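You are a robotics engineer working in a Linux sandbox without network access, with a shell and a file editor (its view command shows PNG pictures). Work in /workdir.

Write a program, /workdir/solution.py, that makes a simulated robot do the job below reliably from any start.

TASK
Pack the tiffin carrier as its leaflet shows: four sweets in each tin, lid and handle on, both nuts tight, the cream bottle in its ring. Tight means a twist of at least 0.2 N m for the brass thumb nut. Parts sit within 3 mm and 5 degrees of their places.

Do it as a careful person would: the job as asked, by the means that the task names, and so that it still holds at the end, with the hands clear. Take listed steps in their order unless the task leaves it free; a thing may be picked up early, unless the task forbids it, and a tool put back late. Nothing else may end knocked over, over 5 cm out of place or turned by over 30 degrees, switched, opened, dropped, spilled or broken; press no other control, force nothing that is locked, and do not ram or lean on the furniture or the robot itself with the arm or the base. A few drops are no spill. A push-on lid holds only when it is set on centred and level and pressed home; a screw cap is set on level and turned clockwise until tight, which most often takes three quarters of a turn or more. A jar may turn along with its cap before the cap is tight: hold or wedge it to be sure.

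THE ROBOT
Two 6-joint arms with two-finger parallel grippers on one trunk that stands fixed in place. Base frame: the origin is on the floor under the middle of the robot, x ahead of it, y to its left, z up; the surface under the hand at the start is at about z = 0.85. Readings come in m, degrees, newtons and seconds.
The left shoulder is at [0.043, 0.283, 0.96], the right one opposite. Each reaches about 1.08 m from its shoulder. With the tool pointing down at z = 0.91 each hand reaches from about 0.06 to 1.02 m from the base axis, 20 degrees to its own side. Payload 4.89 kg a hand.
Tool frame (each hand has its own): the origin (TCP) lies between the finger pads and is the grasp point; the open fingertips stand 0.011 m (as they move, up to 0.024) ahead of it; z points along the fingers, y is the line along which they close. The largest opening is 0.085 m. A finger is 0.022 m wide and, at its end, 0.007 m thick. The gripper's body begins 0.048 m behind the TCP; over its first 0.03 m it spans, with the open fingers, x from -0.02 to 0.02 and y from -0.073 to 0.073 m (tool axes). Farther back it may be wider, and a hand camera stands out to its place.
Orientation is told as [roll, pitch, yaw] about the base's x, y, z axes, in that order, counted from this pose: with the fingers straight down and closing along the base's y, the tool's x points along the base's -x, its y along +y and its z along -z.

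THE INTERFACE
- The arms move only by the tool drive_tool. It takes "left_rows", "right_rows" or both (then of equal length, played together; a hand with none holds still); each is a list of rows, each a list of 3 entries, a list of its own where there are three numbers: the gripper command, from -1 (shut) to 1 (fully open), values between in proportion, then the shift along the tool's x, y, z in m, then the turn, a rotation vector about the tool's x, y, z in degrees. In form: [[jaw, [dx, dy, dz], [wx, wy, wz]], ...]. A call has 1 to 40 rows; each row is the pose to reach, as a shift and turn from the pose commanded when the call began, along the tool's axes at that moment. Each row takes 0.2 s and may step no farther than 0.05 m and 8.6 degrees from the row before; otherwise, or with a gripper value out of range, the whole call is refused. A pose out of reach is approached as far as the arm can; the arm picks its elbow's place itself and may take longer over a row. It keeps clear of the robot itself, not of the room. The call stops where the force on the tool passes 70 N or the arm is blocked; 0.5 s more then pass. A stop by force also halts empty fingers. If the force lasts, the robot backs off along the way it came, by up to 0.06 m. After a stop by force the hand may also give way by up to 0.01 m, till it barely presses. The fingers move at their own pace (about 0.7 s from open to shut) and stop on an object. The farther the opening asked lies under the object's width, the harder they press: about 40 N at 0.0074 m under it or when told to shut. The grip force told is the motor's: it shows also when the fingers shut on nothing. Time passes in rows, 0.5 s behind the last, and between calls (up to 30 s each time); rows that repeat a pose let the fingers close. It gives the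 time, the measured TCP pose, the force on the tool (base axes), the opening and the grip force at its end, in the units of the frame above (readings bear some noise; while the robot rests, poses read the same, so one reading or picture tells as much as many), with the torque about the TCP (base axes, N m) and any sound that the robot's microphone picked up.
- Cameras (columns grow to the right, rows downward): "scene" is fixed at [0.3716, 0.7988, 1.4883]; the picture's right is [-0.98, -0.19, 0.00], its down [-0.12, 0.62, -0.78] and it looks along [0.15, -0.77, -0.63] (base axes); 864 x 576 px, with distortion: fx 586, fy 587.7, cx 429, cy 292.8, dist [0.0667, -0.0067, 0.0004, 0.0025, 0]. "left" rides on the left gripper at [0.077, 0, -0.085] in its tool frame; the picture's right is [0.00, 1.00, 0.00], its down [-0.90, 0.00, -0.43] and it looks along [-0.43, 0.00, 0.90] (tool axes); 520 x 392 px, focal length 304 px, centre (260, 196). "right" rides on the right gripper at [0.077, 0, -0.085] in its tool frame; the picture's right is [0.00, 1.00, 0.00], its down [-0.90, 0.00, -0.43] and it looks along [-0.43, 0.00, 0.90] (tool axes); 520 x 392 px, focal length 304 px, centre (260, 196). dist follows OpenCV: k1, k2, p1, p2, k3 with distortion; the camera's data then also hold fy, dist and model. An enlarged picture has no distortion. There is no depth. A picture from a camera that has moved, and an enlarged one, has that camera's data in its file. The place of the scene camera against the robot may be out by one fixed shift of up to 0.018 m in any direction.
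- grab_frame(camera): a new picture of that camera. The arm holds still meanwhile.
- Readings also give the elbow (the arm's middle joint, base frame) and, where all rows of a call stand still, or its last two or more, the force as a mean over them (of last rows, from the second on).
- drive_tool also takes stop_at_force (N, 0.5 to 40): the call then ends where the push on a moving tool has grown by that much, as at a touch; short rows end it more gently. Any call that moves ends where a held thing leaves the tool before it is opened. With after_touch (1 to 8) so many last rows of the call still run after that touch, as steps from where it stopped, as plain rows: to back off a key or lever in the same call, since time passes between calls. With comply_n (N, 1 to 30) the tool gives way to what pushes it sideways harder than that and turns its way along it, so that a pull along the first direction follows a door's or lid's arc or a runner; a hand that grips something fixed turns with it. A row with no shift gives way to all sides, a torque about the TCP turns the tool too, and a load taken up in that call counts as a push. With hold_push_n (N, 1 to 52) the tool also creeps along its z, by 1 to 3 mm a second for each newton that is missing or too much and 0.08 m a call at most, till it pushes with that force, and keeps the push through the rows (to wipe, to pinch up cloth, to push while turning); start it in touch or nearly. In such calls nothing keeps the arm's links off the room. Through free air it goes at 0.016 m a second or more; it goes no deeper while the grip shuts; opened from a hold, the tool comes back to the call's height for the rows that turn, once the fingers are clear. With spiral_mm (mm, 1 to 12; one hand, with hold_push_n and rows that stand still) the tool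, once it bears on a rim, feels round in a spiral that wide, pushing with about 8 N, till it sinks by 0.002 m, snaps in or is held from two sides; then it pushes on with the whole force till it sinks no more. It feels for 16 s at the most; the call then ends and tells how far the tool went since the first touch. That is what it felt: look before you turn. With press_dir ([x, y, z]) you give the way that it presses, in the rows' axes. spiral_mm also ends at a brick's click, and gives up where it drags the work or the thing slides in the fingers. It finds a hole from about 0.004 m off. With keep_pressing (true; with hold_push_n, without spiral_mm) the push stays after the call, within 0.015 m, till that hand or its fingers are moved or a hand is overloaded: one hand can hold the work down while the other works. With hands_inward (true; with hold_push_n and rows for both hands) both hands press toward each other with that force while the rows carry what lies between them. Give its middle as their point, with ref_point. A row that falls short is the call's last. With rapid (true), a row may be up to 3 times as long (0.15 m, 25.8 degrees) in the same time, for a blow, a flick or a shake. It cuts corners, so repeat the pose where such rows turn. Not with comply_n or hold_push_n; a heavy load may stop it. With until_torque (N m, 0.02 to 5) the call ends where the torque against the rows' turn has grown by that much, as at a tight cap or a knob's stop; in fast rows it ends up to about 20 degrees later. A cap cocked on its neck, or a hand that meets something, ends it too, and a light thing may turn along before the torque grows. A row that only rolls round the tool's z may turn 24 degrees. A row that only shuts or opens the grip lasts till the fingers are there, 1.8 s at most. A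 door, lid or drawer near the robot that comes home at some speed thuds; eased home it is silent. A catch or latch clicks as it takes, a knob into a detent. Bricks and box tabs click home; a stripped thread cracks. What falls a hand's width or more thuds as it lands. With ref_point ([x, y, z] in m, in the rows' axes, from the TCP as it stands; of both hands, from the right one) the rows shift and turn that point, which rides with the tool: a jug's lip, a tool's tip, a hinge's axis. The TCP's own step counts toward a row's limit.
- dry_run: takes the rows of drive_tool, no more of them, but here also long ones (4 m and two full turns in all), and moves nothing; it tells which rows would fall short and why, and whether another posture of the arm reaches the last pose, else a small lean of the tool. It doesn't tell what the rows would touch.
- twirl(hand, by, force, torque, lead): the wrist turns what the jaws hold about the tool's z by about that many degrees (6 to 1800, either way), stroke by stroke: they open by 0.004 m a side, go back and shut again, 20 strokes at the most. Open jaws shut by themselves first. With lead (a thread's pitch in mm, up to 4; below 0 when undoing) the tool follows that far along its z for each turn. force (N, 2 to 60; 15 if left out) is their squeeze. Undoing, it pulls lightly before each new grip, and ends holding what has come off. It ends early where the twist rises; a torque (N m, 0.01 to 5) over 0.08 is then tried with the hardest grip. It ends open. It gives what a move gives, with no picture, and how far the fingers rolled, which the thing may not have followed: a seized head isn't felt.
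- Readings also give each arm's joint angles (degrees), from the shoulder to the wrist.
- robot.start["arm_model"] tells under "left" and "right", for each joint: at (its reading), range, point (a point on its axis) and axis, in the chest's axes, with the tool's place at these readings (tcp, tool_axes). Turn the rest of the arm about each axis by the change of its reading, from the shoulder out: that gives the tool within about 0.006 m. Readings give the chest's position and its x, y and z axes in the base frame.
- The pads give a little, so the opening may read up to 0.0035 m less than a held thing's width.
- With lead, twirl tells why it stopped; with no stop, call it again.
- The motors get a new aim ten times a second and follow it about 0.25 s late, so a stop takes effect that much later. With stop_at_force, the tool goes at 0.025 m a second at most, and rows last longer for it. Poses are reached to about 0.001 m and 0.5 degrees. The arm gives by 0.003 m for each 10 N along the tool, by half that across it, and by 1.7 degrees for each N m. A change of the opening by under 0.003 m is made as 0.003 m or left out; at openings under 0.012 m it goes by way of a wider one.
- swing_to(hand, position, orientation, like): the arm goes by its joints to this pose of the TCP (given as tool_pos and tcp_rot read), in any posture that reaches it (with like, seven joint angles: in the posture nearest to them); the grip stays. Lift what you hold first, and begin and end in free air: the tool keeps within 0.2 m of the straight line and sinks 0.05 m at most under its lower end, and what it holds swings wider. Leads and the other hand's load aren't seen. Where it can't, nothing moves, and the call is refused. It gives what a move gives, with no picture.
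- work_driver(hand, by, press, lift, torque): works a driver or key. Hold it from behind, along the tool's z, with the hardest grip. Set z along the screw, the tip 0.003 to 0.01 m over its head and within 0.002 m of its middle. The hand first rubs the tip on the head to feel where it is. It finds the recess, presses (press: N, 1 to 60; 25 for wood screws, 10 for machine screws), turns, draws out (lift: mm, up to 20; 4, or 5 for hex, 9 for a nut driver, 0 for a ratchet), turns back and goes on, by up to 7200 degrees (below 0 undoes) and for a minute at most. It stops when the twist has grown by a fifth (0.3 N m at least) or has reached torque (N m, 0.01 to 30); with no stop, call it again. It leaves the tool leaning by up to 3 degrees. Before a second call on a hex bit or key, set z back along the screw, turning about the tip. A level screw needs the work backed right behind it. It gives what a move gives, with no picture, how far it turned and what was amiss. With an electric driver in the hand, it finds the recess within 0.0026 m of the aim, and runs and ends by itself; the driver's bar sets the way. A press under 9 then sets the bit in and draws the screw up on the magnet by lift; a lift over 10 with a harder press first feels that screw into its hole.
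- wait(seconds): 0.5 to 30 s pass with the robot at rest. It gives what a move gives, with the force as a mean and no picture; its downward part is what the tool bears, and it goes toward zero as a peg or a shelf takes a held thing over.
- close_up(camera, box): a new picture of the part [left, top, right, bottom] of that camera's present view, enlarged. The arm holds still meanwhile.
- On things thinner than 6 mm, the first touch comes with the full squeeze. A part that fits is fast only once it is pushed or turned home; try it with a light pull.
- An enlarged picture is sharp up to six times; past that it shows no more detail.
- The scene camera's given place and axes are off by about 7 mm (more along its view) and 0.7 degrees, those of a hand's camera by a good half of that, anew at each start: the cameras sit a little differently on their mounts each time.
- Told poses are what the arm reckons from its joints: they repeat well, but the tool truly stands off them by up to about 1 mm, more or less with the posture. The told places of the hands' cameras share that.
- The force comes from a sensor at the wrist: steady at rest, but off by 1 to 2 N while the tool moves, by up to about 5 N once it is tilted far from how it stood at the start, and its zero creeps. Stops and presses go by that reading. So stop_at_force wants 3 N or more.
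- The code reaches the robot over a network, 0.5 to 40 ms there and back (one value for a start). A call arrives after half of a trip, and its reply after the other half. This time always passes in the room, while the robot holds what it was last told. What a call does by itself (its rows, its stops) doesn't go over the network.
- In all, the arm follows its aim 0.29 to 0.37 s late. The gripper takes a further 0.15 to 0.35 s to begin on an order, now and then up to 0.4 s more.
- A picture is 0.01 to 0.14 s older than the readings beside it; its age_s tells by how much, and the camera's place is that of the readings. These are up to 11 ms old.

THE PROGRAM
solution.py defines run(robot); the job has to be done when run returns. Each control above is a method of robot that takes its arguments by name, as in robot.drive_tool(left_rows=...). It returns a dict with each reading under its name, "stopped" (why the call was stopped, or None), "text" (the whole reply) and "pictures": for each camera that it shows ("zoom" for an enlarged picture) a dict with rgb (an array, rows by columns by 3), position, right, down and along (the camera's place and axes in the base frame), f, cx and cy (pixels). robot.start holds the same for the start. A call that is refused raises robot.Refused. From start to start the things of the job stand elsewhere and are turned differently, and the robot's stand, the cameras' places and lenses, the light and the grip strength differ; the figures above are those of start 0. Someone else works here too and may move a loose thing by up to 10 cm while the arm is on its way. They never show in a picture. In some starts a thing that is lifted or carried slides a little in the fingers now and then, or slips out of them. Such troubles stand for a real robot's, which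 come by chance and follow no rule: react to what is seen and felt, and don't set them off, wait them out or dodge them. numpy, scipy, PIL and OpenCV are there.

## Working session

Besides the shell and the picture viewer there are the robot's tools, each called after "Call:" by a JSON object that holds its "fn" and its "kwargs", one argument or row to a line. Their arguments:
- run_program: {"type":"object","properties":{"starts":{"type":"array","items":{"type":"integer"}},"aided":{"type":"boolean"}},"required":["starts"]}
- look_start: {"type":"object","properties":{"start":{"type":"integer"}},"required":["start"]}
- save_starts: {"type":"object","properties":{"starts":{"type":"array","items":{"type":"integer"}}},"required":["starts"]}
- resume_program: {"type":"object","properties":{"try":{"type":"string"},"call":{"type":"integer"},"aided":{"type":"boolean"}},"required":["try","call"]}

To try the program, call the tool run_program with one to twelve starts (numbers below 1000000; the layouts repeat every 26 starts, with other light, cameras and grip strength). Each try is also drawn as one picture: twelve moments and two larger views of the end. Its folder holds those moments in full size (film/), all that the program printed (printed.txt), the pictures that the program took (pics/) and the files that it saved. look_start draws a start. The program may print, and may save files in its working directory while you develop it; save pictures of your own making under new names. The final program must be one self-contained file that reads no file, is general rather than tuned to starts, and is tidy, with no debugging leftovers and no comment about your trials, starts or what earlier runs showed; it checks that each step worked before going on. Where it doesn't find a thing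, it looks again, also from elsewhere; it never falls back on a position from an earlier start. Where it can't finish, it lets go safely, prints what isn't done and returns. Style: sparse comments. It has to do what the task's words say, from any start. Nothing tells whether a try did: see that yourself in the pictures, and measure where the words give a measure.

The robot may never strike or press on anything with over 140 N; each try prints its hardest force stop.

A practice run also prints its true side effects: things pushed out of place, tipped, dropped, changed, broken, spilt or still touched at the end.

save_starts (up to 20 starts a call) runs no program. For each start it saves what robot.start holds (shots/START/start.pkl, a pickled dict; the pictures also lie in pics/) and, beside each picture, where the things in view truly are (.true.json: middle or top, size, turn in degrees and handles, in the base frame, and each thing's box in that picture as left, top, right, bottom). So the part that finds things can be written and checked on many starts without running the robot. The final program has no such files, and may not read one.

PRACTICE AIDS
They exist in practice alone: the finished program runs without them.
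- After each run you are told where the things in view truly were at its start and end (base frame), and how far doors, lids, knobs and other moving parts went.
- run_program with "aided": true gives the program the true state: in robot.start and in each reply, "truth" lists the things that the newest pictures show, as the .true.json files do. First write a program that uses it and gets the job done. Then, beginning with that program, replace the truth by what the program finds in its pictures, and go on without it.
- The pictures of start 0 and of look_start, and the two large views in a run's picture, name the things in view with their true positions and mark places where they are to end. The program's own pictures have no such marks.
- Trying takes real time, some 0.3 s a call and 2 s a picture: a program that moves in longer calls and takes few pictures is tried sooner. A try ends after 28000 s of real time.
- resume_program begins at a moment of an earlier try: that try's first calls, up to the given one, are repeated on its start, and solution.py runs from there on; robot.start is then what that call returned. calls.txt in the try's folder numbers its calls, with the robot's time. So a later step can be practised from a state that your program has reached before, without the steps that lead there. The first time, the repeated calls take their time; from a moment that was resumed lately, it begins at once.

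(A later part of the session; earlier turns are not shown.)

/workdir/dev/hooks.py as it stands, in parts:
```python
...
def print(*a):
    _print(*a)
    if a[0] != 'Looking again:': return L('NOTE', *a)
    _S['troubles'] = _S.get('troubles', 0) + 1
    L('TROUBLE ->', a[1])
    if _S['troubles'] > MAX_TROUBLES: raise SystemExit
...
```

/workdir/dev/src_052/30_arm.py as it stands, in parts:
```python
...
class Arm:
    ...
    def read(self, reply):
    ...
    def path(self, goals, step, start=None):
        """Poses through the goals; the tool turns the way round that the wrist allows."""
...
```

View /workdir/runs/052_start293/film.png

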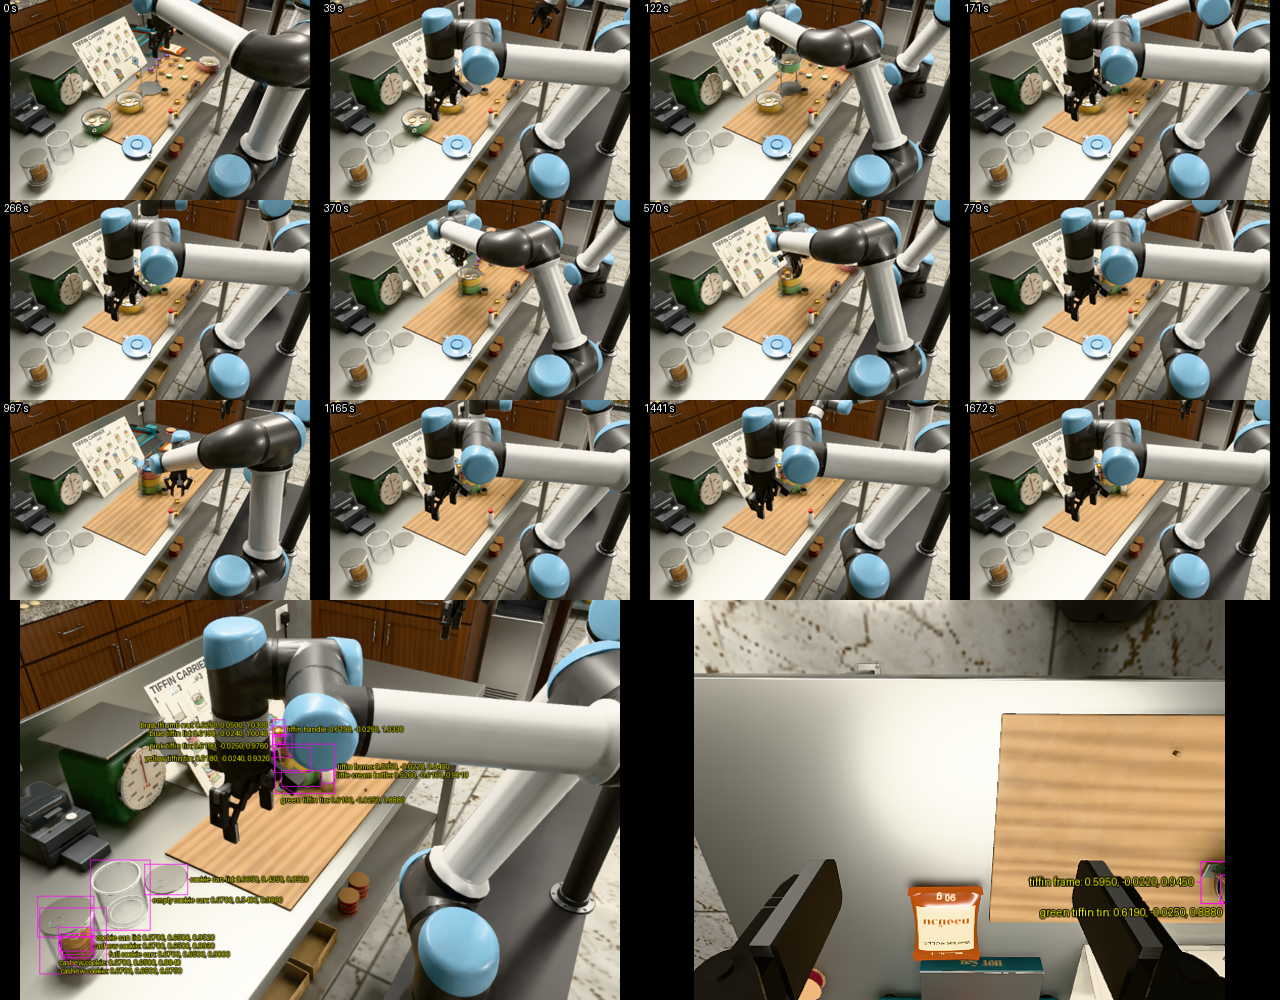

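```bash
cd /workdir; sed -n '592,700p' runs/052_start293/calls.txt | awk '{printf "%s:%s:%s ", $1,$2,substr($4,1,1)}'; echo; python3 - <<'E'
import glob,re,collections
C=collections.Counter()
for f in sorted(glob.glob('/workdir/runs/04[27]*/log.txt')):
    L=open(f,errors='replace').read().split('\n'); buf=[]
    for l in L:
        if ' touch ' in l: buf=[]
        buf.append(l)
        if 'pinch_gently' in l:
            n=sum(' felt ' in b for b in buf); C[n]+=1
            if n>=4 or any('stopped' in b for b in buf) and n>=3:
                print(f.split('/')[-2], l[:50]); print('   ', ' | '.join(re.sub(r'\[.*?\] |cpu.*|grip \w+ |asked |drive_tool stopped: stopped in |\(right hand\)|; the comm.*','',b).strip() for b in buf[1:-1])[:900])
print(C)
E
```

```text
592:669.4:c 593:673.7:d 594:673.7:c 595:674.7:d 596:676.9:d 597:678.2:d 598:679.8:d 599:680.8:w 600:681.8:w 601:682.8:w 602:684.2:d 603:685.9:d 604:687.3:d 605:688.9:d 606:689.9:w 607:691.4:d 608:693.0:d 609:694.0:w 610:695.0:w 611:696.0:w 612:697.5:d 613:699.1:d 614:700.1:w 615:701.1:w 616:702.1:w 617:703.5:d 618:705.2:d 619:706.2:w 620:707.2:w 621:708.2:w 622:708.2:c 623:709.8:d 624:709.9:c 625:713.3:d 626:713.3:c 627:713.3:c 628:714.8:d 629:714.8:c 630:714.8:c 631:715.9:d 632:717.7:d 633:719.7:d 634:721.2:d 635:721.2:d 636:724.2:d 637:724.2:c 638:726.7:d 639:726.7:c 640:729.3:d 641:729.3:c 642:730.7:d 643:730.7:c 644:732.2:d 645:732.2:c 646:736.4:d 647:736.4:c 648:739.2:d 649:740.4:d 650:742.1:d 651:743.1:w 652:744.1:w 653:745.1:w 654:746.5:d 655:748.1:d 656:749.6:d 657:751.4:d 658:752.4:w 659:753.4:w 660:754.4:w 661:755.9:d 662:757.5:d 663:758.5:w 664:759.5:w 665:760.5:w 666:761.9:d 667:763.5:d 668:765.0:d 669:766.6:d 670:768.1:d 671:769.7:d 672:770.7:w 673:771.7:w 674:772.7:w 675:774.1:d 676:775.8:d 677:777.2:d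 678:779.1:d 679:780.7:d 680:781.7:w 681:782.7:w 682:783.7:w 683:785.2:d 684:786.8:d 685:788.2:d 686:789.9:d 687:791.5:d 688:792.5:w 689:793.5:w 690:794.5:w 691:794.5:c 692:796.2:d 693:796.2:c 694:799.6:d 695:799.6:c 696:799.6:c 697:801.1:d 698:801.1:c 699:801.1:c 700:802.2:d 
042_start188 [574 662] pinch_gently flo ask 30.6 cpu 0.1
    35.1 width 34.7 squeeze 0.1 | 31.6 width 32.0 squeeze 0.2 | felt 0.20 | 35.1 width 34.7 squeeze 0.1 | 31.6 width 32.0 squeeze 0.2 | felt 0.20 | 35.0 width 34.7 squeeze 0.1 | 31.5 width 32.0 squeeze 0.0 | felt 0.00 | 34.9 width 34.7 squeeze 0.0 | 31.4 width 31.3 squeeze 0.5 | felt 0.38 | 34.7 width 35.4 squeeze 0.0 | 31.2 width 31.3 squeeze 0.3 | felt 0.20 | 34.4 width 34.3 squeeze 0.1 | 30.9 width 31.3 squeeze 0.1 | felt 0.10 | 34.1 width 34.3 squeeze 0.0 | 30.6 width 30.9 squeeze 0.5 | felt 0.65
042_start188 [686 798] pinch_gently flo ask 31.4 cpu 0.1
    35.1 width 34.7 squeeze 0.0 | row 5 : the held thing left the tool | 31.6 width 33.3 squeeze 0.0 | felt 0.00 | 35.1 width 36.0 squeeze 0.1 | 31.6 width 31.3 squeeze 0.0 | felt 0.00 | 35.0 width 35.4 squeeze 0.0 | 31.5 width 31.6 squeeze 0.1 | felt 0.10 | 34.9 width 35.4 squeeze 0.2 | 31.4 width 31.6 squeeze 0.9 | felt 0.60
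042_start188 [717 848] pinch_gently flo ask 31.4 cpu 0.1
    35.1 width 34.7 squeeze 0.0 | 31.6 width 32.3 squeeze 0.4 | felt 0.25 | 35.1 width 35.4 squeeze 0.1 | 31.6 width 32.3 squeeze 0.0 | felt 0.00 | 35.0 width 35.4 squeeze 0.0 | 31.5 width 31.6 squeeze 0.1 | felt 0.10 | 34.9 width 35.4 squeeze 0.1 | 31.4 width 31.6 squeeze 0.6 | felt 0.58
042_start206 [187 182] pinch_gently coc ask 31.4 cpu 0.1
    35.1 width 35.2 squeeze 0.0 | 31.6 width 31.5 squeeze 0.2 | felt 0.20 | 35.1 width 35.5 squeeze 0.1 | 31.6 width 31.9 squeeze 0.6 | felt 0.43 | 35.0 width 34.8 squeeze 0.0 | 31.5 width 31.9 squeeze 0.5 | felt 0.25 | 34.9 width 34.8 squeeze 0.0 | 31.4 width 30.4 squeeze 1.5 | felt 1.68
042_start206 [263 280] pinch_gently coc ask 31.2 cpu 0.1
    35.1 width 35.2 squeeze 0.1 | 31.6 width 31.9 squeeze 0.1 | felt 0.10 | 35.1 width 35.2 squeeze 0.0 | 31.6 width 31.2 squeeze 0.2 | felt 0.20 | 35.0 width 35.2 squeeze 0.0 | 31.5 width 31.5 squeeze 0.6 | felt 0.33 | 34.9 width 35.2 squeeze 0.1 | 31.4 width 31.5 squeeze 0.4 | felt 0.37 | 34.7 width 34.4 squeeze 0.1 | 31.2 width 31.5 squeeze 1.2 | felt 0.53
042_start206 [306 337] pinch_gently coc ask 31.2 cpu 0.1
    35.1 width 35.2 squeeze 0.1 | 31.6 width 31.5 squeeze 0.5 | felt 0.45 | 35.1 width 35.5 squeeze 0.0 | 31.6 width 31.5 squeeze 0.2 | felt 0.20 | 35.0 width 34.8 squeeze 0.1 | 31.5 width 31.9 squeeze 0.1 | felt 0.10 | 34.9 width 34.8 squeeze 0.0 | 31.4 width 31.9 squeeze 0.1 | felt 0.10 | 34.7 width 34.8 squeeze 0.1 | 31.2 width 31.2 squeeze 0.5 | felt 0.55
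042_start234 [372 357] pinch_gently coc ask 30.6 cpu 0.1
    35.1 width 35.3 squeeze 0.1 | 31.6 width 31.5 squeeze 0.8 | felt 0.35 | 35.1 width 35.7 squeeze 0.0 | 31.6 width 31.5 squeeze 0.7 | felt 0.45 | 35.0 width 35.7 squeeze 0.0 | 31.5 width 31.5 squeeze 0.1 | felt 0.10 | 34.9 width 34.7 squeeze 0.1 | 31.4 width 31.8 squeeze 0.2 | felt 0.20 | 34.7 width 34.7 squeeze 0.1 | 31.2 width 31.1 squeeze 0.6 | felt 0.33 | 34.4 width 34.7 squeeze 0.0 | 30.9 width 31.1 squeeze 0.3 | felt 0.25 | 34.1 width 33.9 squeeze 0.1 | row 5 : the held thing left the tool | 30.6 width 30.8 squeeze 0.6 | felt 0.60
042_start234 [459 481] pinch_gently coc ask 29.9 cpu 0.1
    35.1 width 35.3 squeeze 0.0 | 31.6 width 32.5 squeeze 0.5 | felt 0.43 | 35.1 width 35.3 squeeze 0.0 | 31.6 width 31.5 squeeze 0.4 | felt 0.30 | 35.0 width 35.7 squeeze 0.0 | 31.5 width 31.5 squeeze 0.2 | felt 0.20 | 34.9 width 34.7 squeeze 0.1 | 31.4 width 31.8 squeeze 0.8 | felt 0.35 | 34.7 width 34.7 squeeze 0.0 | 31.2 width 31.1 squeeze 0.0 | felt 0.00 | 34.4 width 34.7 squeeze 0.1 | 30.9 width 31.1 squeeze 0.1 | felt 0.10 | 34.1 width 33.9 squeeze 0.1 | row 5 : the held thing left the tool | 30.6 width 31.1 squeeze 0.1 | felt 0.10 | 33.8 width 33.9 squeeze 0.0 | 30.3 width 30.4 squeeze 0.1 | felt 0.10 | 33.4 width 33.3 squeeze 0.0 | 29.9 width 28.3 squeeze 2.0 | felt 1.43
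042_start234 [513 563] pinch_gently coc ask 29.4 cpu 0.2
    35.1 width 35.3 squeeze 0.1 | 31.6 width 32.5 squeeze 0.2 | felt 0.20 | 35.1 width 35.3 squeeze 0.0 | 31.6 width 31.5 squeeze 0.2 | felt 0.20 | 35.0 width 35.3 squeeze 0.0 | 31.5 width 31.5 squeeze 0.6 | felt 0.38 | 34.9 width 34.3 squeeze 0.1 | 31.4 width 31.8 squeeze 0.6 | felt 0.38 | 34.7 width 34.7 squeeze 0.1 | row 5 (left hand): the held thing left the tool | 31.2 width 31.5 squeeze 0.1 | felt 0.10 | 34.4 width 34.3 squeeze 0.1 | 30.9 width 30.8 squeeze 0.4 | felt 0.43 | 34.1 width 34.7 squeeze 0.2 | 30.6 width 30.8 squeeze 0.4 | felt 0.25 | 33.8 width 33.9 squeeze 0.0 | 30.3 width 30.1 squeeze 0.4 | felt 0.25 | 33.4 width 33.3 squeeze 0.1 | 29.9 width 30.4 squeeze 0.3 | felt 0.15 | 32.9 width 33.3 squeeze 0.1 | 29.4 width 29.7 squeeze 1.0 | felt 0.78
042_start234 [820 965] pinch_gently flo ask 31.2 cpu 0.1
    35.1 width 35.3 squeeze 0.0 | 31.6 width 31.5 squeeze 0.3 | felt 0.15 | 35.1 width 35.3 squeeze 0.0 | 31.6 width 31.5 squeeze 0.2 | felt 0.20 | 35.0 width 35.7 squeeze 0.1 | 31.5 width 31.8 squeeze 0.1 | felt 0.10 | 34.9 width 34.7 squeeze 0.2 | 31.4 width 31.8 squeeze 0.7 | felt 0.40 | 34.7 width 34.7 squeeze 0.0 | 31.2 width 31.1 squeeze 0.4 | felt 0.58
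042_start234 [907 1069] pinch_gently flo ask 30.6 cpu 0.1
    35.1 width 34.7 squeeze 0.0 | 31.6 width 31.8 squeeze 0.3 | felt 0.20 | 35.1 width 34.7 squeeze 0.1 | 31.6 width 31.8 squeeze 0.0 | felt 0.00 | 35.0 width 34.7 squeeze 0.0 | 31.5 width 31.8 squeeze 0.1 | felt 0.10 | 34.9 width 34.7 squeeze 0.0 | 31.4 width 31.1 squeeze 0.2 | felt 0.20 | 34.7 width 35.3 squeeze 0.0 | 31.2 width 31.1 squeeze 0.0 | felt 0.00 | 34.4 width 34.3 squeeze 0.0 | 30.9 width 31.5 squeeze 0.4 | felt 0.40 | 34.1 width 34.3 squeeze 0.1 | 30.6 width 30.8 squeeze 1.2 | felt 0.77
042_start239 [192 188] pinch_gently coc ask 31.2 cpu 0.1
    35.1 width 35.2 squeeze 0.1 | 31.6 width 31.6 squeeze 0.1 | felt 0.10 | 35.1 width 35.6 squeeze 0.1 | 31.6 width 31.6 squeeze 0.3 | felt 0.42 | 35.0 width 35.6 squeeze 0.0 | 31.5 width 31.6 squeeze 0.4 | felt 0.30 | 34.9 width 34.8 squeeze 0.1 | 31.4 width 32.0 squeeze 0.0 | felt 0.00 | 34.7 width 34.8 squeeze 0.0 | 31.2 width 31.2 squeeze 0.9 | felt 0.60
042_start239 [317 346] pinch_gently coc ask 28.9 cpu 0.1
    35.1 width 35.2 squeeze 0.0 | 31.6 width 32.0 squeeze 0.0 | felt 0.00 | 35.1 width 35.2 squeeze 0.0 | 31.6 width 32.0 squeeze 0.0 | felt 0.00 | 35.0 width 35.2 squeeze 0.1 | 31.5 width 32.0 squeeze 0.0 | felt 0.00 | 34.9 width 35.2 squeeze 0.0 | 31.4 width 31.2 squeeze 0.1 | felt 0.10 | 34.7 width 35.2 squeeze 0.1 | 31.2 width 31.6 squeeze 0.1 | felt 0.10 | 34.4 width 34.4 squeeze 0.2 | 30.9 width 31.6 squeeze 0.0 | felt 0.00 | 34.1 width 34.4 squeeze 0.0 | 30.6 width 30.8 squeeze 0.2 | felt 0.20 | 33.8 width 33.6 squeeze 0.1 | row 5 : the held thing left the tool | 30.3 width 30.8 squeeze 0.1 | felt 0.10 | 33.4 width 33.6 squeeze 0.1 | 29.9 width 30.0 squeeze 0.4 | felt 0.35 | 32.9 width 32.8 squeeze 0.1 | 29.4 width 30.0 squeeze 0.1 | felt 0.10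 | 32.4 width 32.8 squeeze 0.0 | 28.9 width 29.2 squeeze 0.5 | felt 0.57
042_start239 [703 847] pinch_gently flo ask 30.3 cpu 0.1
    35.1 width 34.8 squeeze 0.0 | 31.6 width 32.0 squeeze 0.1 | felt 0.10 | 35.1 width 34.8 squeeze 0.2 | 31.6 width 32.0 squeeze 0.0 | felt 0.00 | 35.0 width 34.8 squeeze 0.1 | 31.5 width 32.0 squeeze 0.1 | felt 0.10 | 34.9 width 34.8 squeeze 0.0 | 31.4 width 32.0 squeeze 0.0 | felt 0.00 | 34.7 width 34.8 squeeze 0.0 | 31.2 width 31.2 squeeze 0.6 | felt 0.45 | 34.4 width 34.0 squeeze 0.1 | 30.9 width 31.2 squeeze 0.2 | felt 0.20 | 34.1 width 34.0 squeeze 0.1 | 30.6 width 31.2 squeeze 0.5 | felt 0.38 | 33.8 width 34.4 squeeze 0.0 | 30.3 width 30.4 squeeze 0.6 | felt 0.47
042_start243 [234 223] pinch_gently coc ask 31.2 cpu 0.1
    35.1 width 35.3 squeeze 0.1 | 31.6 width 32.5 squeeze 0.5 | felt 0.35 | 35.1 width 35.3 squeeze 0.0 | 31.6 width 31.6 squeeze 0.5 | felt 0.20 | 35.0 width 35.7 squeeze 0.0 | 31.5 width 31.6 squeeze 0.2 | felt 0.20 | 34.9 width 34.7 squeeze 0.0 | 31.4 width 31.9 squeeze 0.5 | felt 0.30 | 34.7 width 34.7 squeeze 0.1 | 31.2 width 31.3 squeeze 1.1 | felt 0.85
042_start243 [649 736] pinch_gently flo ask 30.9 cpu 0.1
    35.1 width 35.3 squeeze 0.0 | 31.6 width 32.5 squeeze 0.1 | felt 0.10 | 35.1 width 35.3 squeeze 0.0 | 31.6 width 31.6 squeeze 0.7 | felt 0.30 | 35.0 width 35.7 squeeze 0.1 | 31.5 width 31.9 squeeze 0.2 | felt 0.20 | 34.9 width 34.7 squeeze 0.1 | row 5 : the held thing left the tool | 31.4 width 31.6 squeeze 0.4 | felt 0.25 | 34.7 width 34.4 squeeze 0.1 | 31.2 width 31.6 squeeze 0.5 | felt 0.45 | 34.4 width 34.7 squeeze 0.0 | 30.9 width 31.3 squeeze 0.5 | felt 0.60
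042_start243 [699 794] pinch_gently flo ask 30.6 cpu 0.1
    35.1 width 34.7 squeeze 0.0 | 31.6 width 31.9 squeeze 0.2 | felt 0.20 | 35.1 width 34.7 squeeze 0.1 | 31.6 width 31.9 squeeze 0.1 | felt 0.10 | 35.0 width 34.7 squeeze 0.1 | 31.5 width 31.9 squeeze 0.0 | felt 0.00 | 34.9 width 34.7 squeeze 0.1 | 31.4 width 31.9 squeeze 0.1 | felt 0.10 | 34.7 width 34.7 squeeze 0.0 | 31.2 width 31.3 squeeze 0.1 | felt 0.10 | 34.4 width 34.1 squeeze 0.0 | 30.9 width 31.3 squeeze 1.1 | felt 0.45 | 34.1 width 34.4 squeeze 0.0 | 30.6 width 30.7 squeeze 0.6 | felt 0.60
042_start245 [302 330] pinch_gently coc ask 30.9 cpu 0.1
    35.1 width 35.2 squeeze 0.1 | row 5 : the held thing left the tool | 31.6 width 32.0 squeeze 0.2 | felt 0.20 | 35.1 width 34.8 squeeze 0.0 | 31.6 width 32.5 squeeze 0.2 | felt 0.20 | 35.0 width 35.2 squeeze 0.1 | 31.5 width 31.5 squeeze 0.2 | felt 0.20 | 34.9 width 34.5 squeeze 0.0 | row 5 : the held thing left the tool | 31.4 width 31.5 squeeze 0.0 | felt 0.00 | 34.7 width 34.8 squeeze 0.0 | row 5 : the held thing left the tool | 31.2 width 31.5 squeeze 0.1 | felt 0.10 | 34.4 width 34.5 squeeze 0.0 | 30.9 width 31.2 squeeze 0.3 | felt 0.85
042_start245 [431 441] pinch_gently coc ask 31.5 cpu 0.1
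    35.1 width 34.8 squeeze 0.0 | 31.6 width 32.5 squeeze 0.4 | felt 0.25 | 35.1 width 35.2 squeeze 0.1 | 31.6 width 31.5 squeeze 0.3 | felt 0.45 | 35.0 width 35.5 squeeze 0.2 | row 5 : the held thing left the tool | 31.5 width 32.0 squeeze 0.4 | felt 0.57
042_start245 [475 513] pinch_gently coc ask 29.4 cpu 0.1
    35.1 width 35.5 squeeze 0.1 | 31.6 width 31.5 squeeze 0.1 | felt 0.10 | 35.1 width 35.5 squeeze 0.1 | 31.6 width 31.5 squeeze 0.1 | felt 0.10 | 35.0 width 35.5 squeeze 0.0 | 31.5 width 31.5 squeeze 0.0 | felt 0.00 | 34.9 width 34.8 squeeze 0.0 | 31.4 width 31.5 squeeze 0.1 | felt 0.10 | 34.7 width 34.8 squeeze 0.1 | 31.2 width 31.5 squeeze 0.1 | felt 0.10 | 34.4 width 34.8 squeeze 0.1 | 30.9 width 30.7 squeeze 0.2 | felt 0.20 | 34.1 width 34.0 squeeze 0.2 | 30.6 width 31.2 squeeze 0.2 | felt 0.20 | 33.8 width 34.0 squeeze 0.1 | 30.3 width 30.5 squeeze 0.1 | felt 0.10 | 33.4 width 33.3 squeeze 0.0 | row 5 (left hand): the held thing left the tool | 29.9 width 30.0 squeeze 0.4 | felt 0.25 | 32.9 width 33.3 squeeze 0.0 | 29.4 width 29.5 squeeze 0.9 | felt 0.80
042_start245 [617 688] pinch_gently gol ask 31.4 cpu 0.0
    35.1 width 34.8 squeeze 0.1 | 31.6 width 32.0 squeeze 0.1 | felt 0.10 | 35.1 width 34.8 squeeze 0.0 | 31.6 width 32.0 squeeze 0.0 | felt 0.00 | 35.0 width 35.2 squeeze 0.1 | 31.5 width 32.0 squeeze 0.1 | felt 0.10 | 34.9 width 35.2 squeeze 0.0 | 31.4 width 32.0 squeeze 1.5 | felt 1.27
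042_start245 [658 738] pinch_gently gol ask 31.4 cpu 0.0
    35.1 width 34.8 squeeze 0.0 | 31.6 width 32.0 squeeze 0.2 | felt 0.20 | 35.1 width 34.8 squeeze 0.1 | 31.6 width 32.0 squeeze 0.1 | felt 0.10 | 35.0 width 35.2 squeeze 0.1 | 31.5 width 32.0 squeeze 0.0 | felt 0.00 | 34.9 width 35.2 squeeze 0.0 | 31.4 width 32.0 squeeze 1.6 | felt 1.27
042_start245 [749 855] pinch_gently flo ask 30.6 cpu 0.1
    35.1 width 35.2 squeeze 0.1 | 31.6 width 31.5 squeeze 0.4 | felt 0.45 | 35.1 width 35.5 squeeze 0.0 | 31.6 width 32.0 squeeze 0.3 | felt 0.20 | 35.0 width 34.8 squeeze 0.1 | 31.5 width 32.0 squeeze 0.2 | felt 0.20 | 34.9 width 34.8 squeeze 0.0 | 31.4 width 31.2 squeeze 0.2 | felt 0.20 | 34.7 width 35.2 squeeze 0.1 | 31.2 width 31.5 squeeze 0.6 | felt 0.35 | 34.4 width 34.5 squeeze 0.0 | 30.9 width 31.5 squeeze 0.2 | felt 0.20 | 34.1 width 34.5 squeeze 0.0 | row 5 (left hand): the held thing left the tool | 30.6 width 30.7 squeeze 0.4 | felt 0.57
042_start245 [810 935] pinch_gently flo ask 30.3 cpu 0.1
    35.1 width 34.8 squeeze 0.1 | 31.6 width 32.0 squeeze 0.1 | felt 0.10 | 35.1 width 35.2 squeeze 0.1 | 31.6 width 32.0 squeeze 0.0 | felt 0.00 | 35.0 width 35.2 squeeze 0.1 | 31.5 width 31.2 squeeze 0.6 | felt 0.40 | 34.9 width 35.2 squeeze 0.1 | 31.4 width 31.5 squeeze 0.7 | felt 0.42 | 34.7 width 34.5 squeeze 0.0 | 31.2 width 31.5 squeeze 0.5 | felt 0.35 | 34.4 width 34.8 squeeze 0.0 | 30.9 width 31.2 squeeze 0.6 | felt 0.33 | 34.1 width 34.0 squeeze 0.2 | row 5 : the held thing left the tool | 30.6 width 30.7 squeeze 0.2 | felt 0.20 | 33.8 width 34.0 squeeze 0.0 | 30.3 width 30.5 squeeze 0.4 | felt 0.65
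042_start245 [974 1080] pinch_gently flo ask 31.4 cpu 0.1
    35.1 width 34.8 squeeze 0.1 | 31.6 width 32.0 squeeze 0.1 | felt 0.10 | 35.1 width 35.2 squeeze 0.0 | 31.6 width 32.5 squeeze 0.6 | felt 0.20 | 35.0 width 35.2 squeeze 0.0 | 31.5 width 31.5 squeeze 0.7 | felt 0.32 | 34.9 width 35.5 squeeze 0.1 | 31.4 width 31.5 squeeze 0.6 | felt 0.67
042_start245 [1023 1141] pinch_gently flo ask 31.2 cpu 0.1
    35.1 width 35.2 squeeze 0.0 | 31.6 width 32.5 squeeze 0.2 | felt 0.20 | 35.1 width 35.2 squeeze 0.1 | 31.6 width 31.5 squeeze 0.2 | felt 0.20 | 35.0 width 35.5 squeeze 0.1 | 31.5 width 31.5 squeeze 0.8 | felt 0.35 | 34.9 width 34.8 squeeze 0.1 | 31.4 width 32.0 squeeze 0.3 | felt 0.38 | 34.7 width 34.8 squeeze 0.1 | 31.2 width 31.2 squeeze 0.9 | felt 0.60
042_start250 [279 314] pinch_gently coc ask 31.4 cpu 0.0
    35.1 width 34.9 squeeze 0.1 | 31.6 width 32.0 squeeze 0.0 | felt 0.00 | 35.1 width 34.9 squeeze 0.0 | 31.6 width 32.0 squeeze 0.0 | felt 0.00 | 35.0 width 34.9 squeeze 0.1 | 31.5 width 32.0 squeeze 0.1 | felt 0.10 | 34.9 width 34.9 squeeze 0.0 | 31.4 width 31.4 squeeze 0.4 | felt 0.55
< truncated lines 56-67 >
... width 35.6 squeeze 0.1 | 31.6 width 32.1 squeeze 0.2 | felt 0.20 | 35.1 width 34.8 squeeze 0.0 | 31.6 width 32.1 squeeze 0.3 | felt 0.25 | 35.0 width 34.8 squeeze 0.0 | 31.5 width 32.1 squeeze 0.1 | felt 0.10 | 34.9 width 34.8 squeeze 0.1 | 31.4 width 32.1 squeeze 0.0 | felt 0.00 | 34.7 width 34.8 squeeze 0.0 | 31.2 width 32.1 squeeze 1.4 | felt 1.57
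047_start261 [588 700] pinch_gently flo ask 31.4 cpu 0.1
    35.1 width 35.6 squeeze 0.1 | 31.6 width 32.1 squeeze 0.0 | felt 0.00 | 35.1 width 34.8 squeeze 0.1 | 31.6 width 32.1 squeeze 0.8 | felt 0.38 | 35.0 width 34.8 squeeze 0.1 | 31.5 width 32.4 squeeze 0.8 | felt 0.40 | 34.9 width 35.1 squeeze 0.0 | 31.4 width 31.6 squeeze 0.6 | felt 0.70
047_start261 [635 757] pinch_gently flo ask 31.4 cpu 0.0
    35.1 width 34.8 squeeze 0.0 | 31.6 width 32.4 squeeze 0.4 | felt 0.38 | 35.1 width 35.1 squeeze 0.1 | 31.6 width 31.6 squeeze 0.5 | felt 0.38 | 35.0 width 35.6 squeeze 0.1 | 31.5 width 31.6 squeeze 0.6 | felt 0.45 | 34.9 width 34.8 squeeze 0.0 | 31.4 width 32.1 squeeze 1.0 | felt 0.55
047_start261 [708 856] pinch_gently flo ask 31.2 cpu 0.1
    35.1 width 35.1 squeeze 0.0 | 31.6 width 32.4 squeeze 0.2 | felt 0.20 | 35.1 width 35.1 squeeze 0.0 | 31.6 width 31.6 squeeze 0.0 | felt 0.00 | 35.0 width 35.6 squeeze 0.0 | 31.5 width 32.1 squeeze 0.5 | felt 0.25 | 34.9 width 34.8 squeeze 0.1 | 31.4 width 32.1 squeeze 0.6 | felt 0.40 | 34.7 width 34.8 squeeze 0.1 | 31.2 width 31.3 squeeze 0.3 | felt 0.68
047_start261 [752 918] pinch_gently flo ask 31.2 cpu 0.0
    35.1 width 35.6 squeeze 0.1 | 31.6 width 32.1 squeeze 0.4 | felt 0.42 | 35.1 width 34.8 squeeze 0.0 | 31.6 width 32.1 squeeze 0.1 | felt 0.10 | 35.0 width 34.8 squeeze 0.1 | 31.5 width 32.1 squeeze 0.0 | felt 0.00 | 34.9 width 34.8 squeeze 0.1 | 31.4 width 32.1 squeeze 0.0 | felt 0.00 | 34.7 width 34.8 squeeze 0.1 | 31.2 width 31.3 squeeze 0.5 | felt 0.57
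047_start261 [891 1030] pinch_gently flo ask 31.4 cpu 0.1
    35.1 width 35.1 squeeze 0.0 | 31.6 width 32.1 squeeze 0.0 | felt 0.00 | 35.1 width 35.1 squeeze 0.1 | 31.6 width 31.3 squeeze 0.7 | felt 0.38 | 35.0 width 35.1 squeeze 0.0 | 31.5 width 31.6 squeeze 0.6 | felt 0.40 | 34.9 width 34.3 squeeze 0.0 | 31.4 width 31.6 squeeze 0.9 | felt 0.47
047_start263 [611 684] pinch_gently flo ask 31.4 cpu 0.1
    35.1 width 34.7 squeeze 0.0 | 31.6 width 31.8 squeeze 0.3 | felt 0.30 | 35.1 width 34.7 squeeze 0.0 | 31.6 width 31.8 squeeze 0.2 | felt 0.20 | 35.0 width 35.3 squeeze 0.1 | 31.5 width 31.1 squeeze 0.3 | felt 0.15 | 34.9 width 35.3 squeeze 0.0 | 31.4 width 31.1 squeeze 0.6 | felt 0.65
047_start263 [690 782] pinch_gently flo ask 31.4 cpu 0.0
    35.1 width 35.3 squeeze 0.0 | 31.6 width 31.8 squeeze 0.0 | felt 0.00 | 35.1 width 35.3 squeeze 0.0 | 31.6 width 31.8 squeeze 0.1 | felt 0.10 | 35.0 width 35.3 squeeze 0.1 | 31.5 width 31.1 squeeze 0.4 | felt 0.23 | 34.9 width 35.3 squeeze 0.1 | 31.4 width 31.1 squeeze 0.7 | felt 0.47
047_start263 [730 851] pinch_gently flo ask 31.4 cpu 0.1
    35.1 width 34.7 squeeze 0.1 | 31.6 width 31.8 squeeze 0.5 | felt 0.35 | 35.1 width 35.3 squeeze 0.0 | 31.6 width 31.8 squeeze 0.3 | felt 0.28 | 35.0 width 35.3 squeeze 0.1 | 31.5 width 31.1 squeeze 0.4 | felt 0.38 | 34.9 width 35.3 squeeze 0.0 | 31.4 width 31.5 squeeze 0.4 | felt 0.47
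047_start263 [766 921] pinch_gently flo ask 30.6 cpu 0.1
    35.1 width 34.7 squeeze 0.1 | 31.6 width 31.8 squeeze 0.0 | felt 0.00 | 35.1 width 34.7 squeeze 0.0 | 31.6 width 31.8 squeeze 0.1 | felt 0.10 | 35.0 width 34.7 squeeze 0.1 | 31.5 width 31.8 squeeze 0.0 | felt 0.00 | 34.9 width 34.7 squeeze 0.0 | 31.4 width 31.8 squeeze 0.0 | felt 0.00 | 34.7 width 34.7 squeeze 0.0 | 31.2 width 31.1 squeeze 0.1 | felt 0.10 | 34.4 width 33.9 squeeze 0.0 | 30.9 width 31.1 squeeze 0.0 | felt 0.00 | 34.1 width 34.3 squeeze 0.0 | 30.6 width 30.8 squeeze 0.6 | felt 0.70
047_start270 [779 872] pinch_gently flo ask 31.2 cpu 0.0
    35.1 width 34.8 squeeze 0.0 | 31.6 width 32.0 squeeze 0.1 | felt 0.10 | 35.1 width 34.8 squeeze 0.0 | 31.6 width 32.0 squeeze 0.0 | felt 0.00 | 35.0 width 34.8 squeeze 0.2 | 31.5 width 32.0 squeeze 0.1 | felt 0.10 | 34.9 width 34.8 squeeze 0.0 | 31.4 width 32.0 squeeze 0.0 | felt 0.00 | 34.7 width 34.8 squeeze 0.0 | 31.2 width 31.2 squeeze 0.8 | felt 0.70
047_start270 [819 943] pinch_gently flo ask 30.6 cpu 0.1
    35.1 width 35.2 squeeze 0.0 | 31.6 width 32.0 squeeze 0.0 | felt 0.00 | 35.1 width 35.2 squeeze 0.1 | 31.6 width 32.0 squeeze 0.1 | felt 0.10 | 35.0 width 35.2 squeeze 0.1 | 31.5 width 32.0 squeeze 0.2 | felt 0.20 | 34.9 width 35.2 squeeze 0.0 | 31.4 width 31.2 squeeze 0.5 | felt 0.25 | 34.7 width 35.2 squeeze 0.1 | 31.2 width 31.2 squeeze 0.7 | felt 0.30 | 34.4 width 34.0 squeeze 0.1 | 30.9 width 31.2 squeeze 0.1 | felt 0.10 | 34.1 width 34.4 squeeze 0.1 | 30.6 width 30.4 squeeze 0.3 | felt 0.85
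047_start275 [222 182] pinch_gently coc ask 31.2 cpu 0.0
    35.1 width 35.0 squeeze 0.1 | 31.6 width 31.9 squeeze 0.5 | felt 0.25 | 35.1 width 35.0 squeeze 0.1 | 31.6 width 31.9 squeeze 0.0 | felt 0.00 | 35.0 width 35.0 squeeze 0.1 | 31.5 width 31.9 squeeze 0.2 | felt 0.20 | 34.9 width 35.0 squeeze 0.1 | 31.4 width 31.9 squeeze 0.1 | felt 0.10 | 34.7 width 35.0 squeeze 0.0 | 31.2 width 31.2 squeeze 0.8 | felt 0.50
047_start275 [314 296] pinch_gently coc ask 30.9 cpu 0.1
    35.1 width 35.7 squeeze 0.1 | 31.6 width 31.9 squeeze 0.3 | felt 0.20 | 35.1 width 35.0 squeeze 0.1 | 31.6 width 31.9 squeeze 0.8 | felt 0.35 | 35.0 width 35.0 squeeze 0.1 | row 5 : the held thing left the tool | 31.5 width 31.9 squeeze 0.5 | felt 0.33 | 34.9 width 35.0 squeeze 0.1 | 31.4 width 31.9 squeeze 0.3 | felt 0.22 | 34.7 width 35.3 squeeze 0.1 | 31.2 width 31.2 squeeze 0.4 | felt 0.25 | 34.4 width 34.6 squeeze 0.0 | 30.9 width 29.6 squeeze 1.0 | felt 1.48
047_start275 [364 365] pinch_gently coc ask 31.2 cpu 0.0
    35.1 width 35.3 squeeze 0.0 | 31.6 width 31.5 squeeze 0.0 | felt 0.00 | 35.1 width 35.7 squeeze 0.1 | 31.6 width 31.5 squeeze 0.2 | felt 0.20 | 35.0 width 35.0 squeeze 0.0 | 31.5 width 31.9 squeeze 0.3 | felt 0.15 | 34.9 width 35.0 squeeze 0.0 | 31.4 width 31.9 squeeze 0.0 | felt 0.00 | 34.7 width 35.0 squeeze 0.1 | 31.2 width 31.2 squeeze 0.5 | felt 0.53
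047_start275 [426 454] pinch_gently coc ask 28.9 cpu 0.1
    35.1 width 35.7 squeeze 0.2 | 31.6 width 31.9 squeeze 0.6 | felt 0.28 | 35.1 width 35.7 squeeze 0.1 | 31.6 width 31.9 squeeze 0.8 | felt 0.33 | 35.0 width 35.0 squeeze 0.1 | row 5 : the held thing left the tool | 31.5 width 31.5 squeeze 0.1 | felt 0.10 | 34.9 width 35.0 squeeze 0.1 | 31.4 width 31.5 squeeze 0.0 | felt 0.00 | 34.7 width 35.0 squeeze 0.1 | 31.2 width 31.5 squeeze 0.0 | felt 0.00 | 34.4 width 35.0 squeeze 0.0 | 30.9 width 30.8 squeeze 0.5 | felt 0.38 | 34.1 width 33.8 squeeze 0.0 | 30.6 width 31.2 squeeze 0.5 | felt 0.38 | 33.8 width 33.8 squeeze 0.0 | 30.3 width 30.4 squeeze 0.1 | felt 0.10 | 33.4 width 33.1 squeeze 0.0 | row 5 : the held thing left the tool | 29.9 width 29.6 squeeze 0.5 | felt 0.27 | 32.9 width 32.7 squeeze 0.1 | 29.4 width 30.0 squeeze 0.2 | felt 0.20 | 32.4 width 32.7 squeeze 0.0 | 28.9 width 29.3 squeeze 0.6 | felt 0.65
047_start275 [707 750] pinch_gently gol ask 31.4 cpu 0.0
    35.1 width 35.0 squeeze 0.0 | 31.6 width 31.9 squeeze 0.1 | felt 0.10 | 35.1 width 35.0 squeeze 0.1 | 31.6 width 31.9 squeeze 0.1 | felt 0.10 | 35.0 width 35.3 squeeze 0.1 | 31.5 width 31.9 squeeze 0.0 | felt 0.00 | 34.9 width 35.3 squeeze 0.2 | 31.4 width 31.9 squeeze 1.0 | felt 1.53
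047_start275 [909 998] pinch_gently flo ask 30.6 cpu 0.1
    35.1 width 35.0 squeeze 0.1 | 31.6 width 31.9 squeeze 0.2 | felt 0.20 | 35.1 width 35.3 squeeze 0.0 | 31.6 width 32.3 squeeze 0.5 | felt 0.35 | 35.0 width 35.3 squeeze 0.1 | 31.5 width 31.5 squeeze 0.4 | felt 0.33 | 34.9 width 35.7 squeeze 0.1 | 31.4 width 31.5 squeeze 0.5 | felt 0.38 | 34.7 width 35.0 squeeze 0.0 | row 5 : the held thing left the tool | 31.2 width 31.5 squeeze 0.8 | felt 0.45 | 34.4 width 34.6 squeeze 0.1 | row 5 : the held thing left the tool | 30.9 width 31.2 squeeze 0.5 | felt 0.30 | 34.1 width 34.6 squeeze 0.1 | 30.6 width 30.8 squeeze 0.3 | felt 0.50
047_start275 [993 1104] pinch_gently flo ask 30.6 cpu 0.1
    35.1 width 35.7 squeeze 0.0 | 31.6 width 31.5 squeeze 0.0 | felt 0.00 | 35.1 width 35.7 squeeze 0.1 | 31.6 width 31.9 squeeze 0.3 | felt 0.43 | 35.0 width 35.0 squeeze 0.1 | 31.5 width 31.9 squeeze 0.1 | felt 0.10 | 34.9 width 35.0 squeeze 0.0 | 31.4 width 31.9 squeeze 0.1 | felt 0.10 | 34.7 width 35.0 squeeze 0.0 | 31.2 width 31.2 squeeze 0.6 | felt 0.35 | 34.4 width 33.8 squeeze 0.1 | 30.9 width 31.5 squeeze 0.7 | felt 0.33 | 34.1 width 34.6 squeeze 0.1 | 30.6 width 30.8 squeeze 0.8 | felt 0.52
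047_start275 [1031 1156] pinch_gently flo ask 31.4 cpu 0.1
    35.1 width 35.7 squeeze 0.0 | 31.6 width 31.5 squeeze 0.3 | felt 0.35 | 35.1 width 35.7 squeeze 0.0 | 31.6 width 31.9 squeeze 0.4 | felt 0.40 | 35.0 width 35.0 squeeze 0.2 | 31.5 width 31.9 squeeze 0.4 | felt 0.45 | 34.9 width 35.0 squeeze 0.0 | 31.4 width 31.2 squeeze 0.6 | felt 0.60
047_start279 [185 184] pinch_gently coc ask 31.2 cpu 0.0
    35.1 width 34.8 squeeze 0.0 | 31.6 width 32.0 squeeze 0.0 | felt 0.00 | 35.1 width 34.8 squeeze 0.0 | 31.6 width 32.0 squeeze 0.0 | felt 0.00 | 35.0 width 34.8 squeeze 0.1 | 31.5 width 32.0 squeeze 0.0 | felt 0.00 | 34.9 width 34.8 squeeze 0.1 | 31.4 width 32.0 squeeze 0.0 | felt 0.00 | 34.7 width 34.8 squeeze 0.1 | 31.2 width 31.2 squeeze 0.6 | felt 0.55
047_start279 [264 284] pinch_gently coc ask 31.2 cpu 0.1
    35.1 width 35.6 squeeze 0.1 | 31.6 width 31.6 squeeze 0.2 | felt 0.20 | 35.1 width 35.6 squeeze 0.1 | 31.6 width 32.0 squeeze 0.2 | felt 0.20 | 35.0 width 34.8 squeeze 0.1 | 31.5 width 32.0 squeeze 0.3 | felt 0.40 | 34.9 width 34.8 squeeze 0.1 | 31.4 width 32.0 squeeze 0.4 | felt 0.20 | 34.7 width 34.8 squeeze 0.0 | 31.2 width 31.2 squeeze 0.6 | felt 0.57
047_start279 [310 341] pinch_gently coc ask 31.2 cpu 0.0
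    35.1 width 34.8 squeeze 0.1 | 31.6 width 32.0 squeeze 0.1 | felt 0.10 | 35.1 width 34.8 squeeze 0.1 | 31.6 width 32.0 squeeze 0.1 | felt 0.10 | 35.0 width 34.8 squeeze 0.0 | 31.5 width 32.0 squeeze 0.1 | felt 0.10 | 34.9 width 34.8 squeeze 0.1 | 31.4 width 32.0 squeeze 0.0 | felt 0.00 | 34.7 width 34.8 squeeze 0.1 | 31.2 width 31.2 squeeze 0.7 | felt 0.53
047_start279 [677 793] pinch_gently flo ask 30.6 cpu 0.1
    35.1 width 34.8 squeeze 0.1 | 31.6 width 32.0 squeeze 0.1 | felt 0.10 | 35.1 width 35.2 squeeze 0.1 | 31.6 width 32.0 squeeze 0.1 | felt 0.10 | 35.0 width 35.2 squeeze 0.1 | 31.5 width 31.2 squeeze 0.1 | felt 0.10 | 34.9 width 35.2 squeeze 0.1 | 31.4 width 31.6 squeeze 0.5 | felt 0.40 | 34.7 width 34.4 squeeze 0.0 | 31.2 width 31.6 squeeze 0.6 | felt 0.42 | 34.4 width 34.4 squeeze 0.0 | 30.9 width 31.6 squeeze 0.3 | felt 0.33 | 34.1 width 34.4 squeeze 0.1 | 30.6 width 30.8 squeeze 1.0 | felt 0.75
047_start279 [716 844] pinch_gently flo ask 31.4 cpu 0.0
    35.1 width 35.2 squeeze 0.0 | 31.6 width 32.0 squeeze 0.1 | felt 0.10 | 35.1 width 35.2 squeeze 0.0 | 31.6 width 32.0 squeeze 0.0 | felt 0.00 | 35.0 width 35.2 squeeze 0.1 | 31.5 width 31.2 squeeze 0.2 | felt 0.20 | 34.9 width 35.2 squeeze 0.0 | 31.4 width 31.6 squeeze 0.6 | felt 0.52
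047_start282 [228 222] pinch_gently coc ask 30.6 cpu 0.1
    35.1 width 35.3 squeeze 0.1 | 31.6 width 31.7 squeeze 0.1 | felt 0.10 | 35.1 width 35.6 squeeze 0.0 | 31.6 width 31.7 squeeze 0.1 | felt 0.10 | 35.0 width 35.6 squeeze 0.1 | 31.5 width 31.7 squeeze 0.4 | felt 0.25 | 34.9 width 34.9 squeeze 0.0 | 31.4 width 32.0 squeeze 0.5 | felt 0.35 | 34.7 width 34.9 squeeze 0.1 | 31.2 width 32.0 squeeze 0.5 | felt 0.45 | 34.4 width 34.9 squeeze 0.1 | 30.9 width 31.3 squeeze 0.1 | felt 0.10 | 34.1 width 33.8 squeeze 0.1 | 30.6 width 29.5 squeeze 1.6 | felt 1.85
047_start282 [280 284] pinch_gently coc ask 30.9 cpu 0.1
    35.1 width 34.9 squeeze 0.0 | 31.6 width 32.0 squeeze 0.3 | felt 0.28 | 35.1 width 34.9 squeeze 0.0 | 31.6 width 32.0 squeeze 0.2 | felt 0.20 | 35.0 width 35.3 squeeze 0.0 | 31.5 width 32.0 squeeze 0.1 | felt 0.10 | 34.9 width 35.3 squeeze 0.0 | 31.4 width 31.3 squeeze 0.4 | felt 0.33 | 34.7 width 35.3 squeeze 0.1 | 31.2 width 31.3 squeeze 0.3 | felt 0.38 | 34.4 width 34.6 squeeze 0.0 | 30.9 width 31.7 squeeze 0.6 | felt 0.77
047_start282 [635 704] pinch_gently flo ask 30.9 cpu 0.1
    35.1 width 35.3 squeeze 0.1 | 31.6 width 32.0 squeeze 0.0 | felt 0.00 | 35.1 width 35.3 squeeze 0.0 | 31.6 width 31.7 squeeze 0.2 | felt 0.20 | 35.0 width 35.3 squeeze 0.0 | 31.5 width 31.7 squeeze 0.5 | felt 0.35 | 34.9 width 35.3 squeeze 0.0 | 31.4 width 31.7 squeeze 0.1 | felt 0.10 | 34.7 width 34.6 squeeze 0.1 | 31.2 width 31.7 squeeze 0.8 | felt 0.40 | 34.4 width 34.6 squeeze 0.0 | 30.9 width 31.0 squeeze 0.5 | felt 0.53
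047_start283 [267 273] pinch_gently coc ask 31.2 cpu 0.1
    35.1 width 35.6 squeeze 0.0 | 31.6 width 32.0 squeeze 0.1 | felt 0.10 | 35.1 width 35.6 squeeze 0.0 | 31.6 width 32.0 squeeze 0.3 | felt 0.37 | 35.0 width 34.7 squeeze 0.1 | 31.5 width 32.0 squeeze 0.5 | felt 0.33 | 34.9 width 34.7 squeeze 0.1 | 31.4 width 32.0 squeeze 0.3 | felt 0.22 | 34.7 width 34.7 squeeze 0.1 | 31.2 width 31.7 squeeze 0.7 | felt 0.68
047_start283 [409 448] pinch_gently gol ask 31.4 cpu 0.0
    35.1 width 34.7 squeeze 0.0 | 31.6 width 32.0 squeeze 0.2 | felt 0.20 | 35.1 width 34.7 squeeze 0.1 | 31.6 width 32.0 squeeze 0.1 | felt 0.10 | 35.0 width 35.3 squeeze 0.1 | 31.5 width 32.0 squeeze 0.0 | felt 0.00 | 34.9 width 35.3 squeeze 0.1 | 31.4 width 32.0 squeeze 2.0 | felt 1.98
047_start283 [556 617] pinch_gently flo ask 31.4 cpu 0.0
    35.1 width 35.3 squeeze 0.1 | 31.6 width 31.7 squeeze 0.0 | felt 0.00 | 35.1 width 35.3 squeeze 0.0 | 31.6 width 31.7 squeeze 0.1 | felt 0.10 | 35.0 width 35.6 squeeze 0.1 | 31.5 width 31.7 squeeze 0.1 | felt 0.10 | 34.9 width 34.4 squeeze 0.0 | 31.4 width 31.7 squeeze 0.7 | felt 0.55
047_start285 [583 687] pinch_gently flo ask 29.4 cpu 0.1
    35.1 width 34.9 squeeze 0.0 | row 5 : the held thing left the tool | 31.6 width 32.6 squeeze 0.1 | felt 0.10 | 35.1 width 35.5 squeeze 0.1 | 31.6 width 31.7 squeeze 0.1 | felt 0.10 | 35.0 width 34.9 squeeze 0.0 | 31.5 width 31.7 squeeze 0.1 | felt 0.10 | 34.9 width 34.9 squeeze 0.0 | 31.4 width 31.7 squeeze 0.0 | felt 0.00 | 34.7 width 34.9 squeeze 0.2 | 31.2 width 31.7 squeeze 0.1 | felt 0.10 | 34.4 width 34.9 squeeze 0.1 | 30.9 width 30.7 squeeze 0.4 | felt 0.25 | 34.1 width 34.9 squeeze 0.1 | 30.6 width 30.7 squeeze 0.7 | felt 0.30 | 33.8 width 33.9 squeeze 0.2 | 30.3 width 31.4 squeeze 0.4 | felt 0.28 | 33.4 width 33.9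 squeeze 0.1 | 29.9 width 30.1 squeeze 0.1 | felt 0.10 | 32.9 width 33.3 squeeze 0.1 | 29.4 width 29.4 squeeze 0.5 | felt 0.80
Counter({1: 101, 2: 48, 4: 20, 5: 17, 3: 15, 7: 12, 6: 6, 10: 3, 11: 2, 8: 2, 9: 1})
```

```bash
cd /workdir/dev; python3 - <<'E'
import glob,os,cv2,numpy as np
d='/workdir/runs/052_start293'
calls=[int(l.split()[0]) for l in open(d+'/calls.txt') if 'grab_frame' in l or 'close_up' in l]
fs=sorted(glob.glob(d+'/pics/*.png'),key=lambda f:int(os.path.basename(f).split('_')[0]))[3:]
P=dict(zip(calls,fs))
ims=[]
for c in [c for c in calls if 560<=c<=742]:
    im=cv2.resize(cv2.imread(P[c]),(208,157),interpolation=cv2.INTER_AREA); cv2.putText(im,str(c),(2,14),0,0.5,(0,0,255),2); ims.append(im)
while len(ims)%9: ims.append(0*ims[0])
cv2.imwrite('/workdir/pics/m1.png',np.vstack([np.hstack(ims[i:i+9]) for i in range(0,len(ims),9)]))
E
```

```text
(no output)
```

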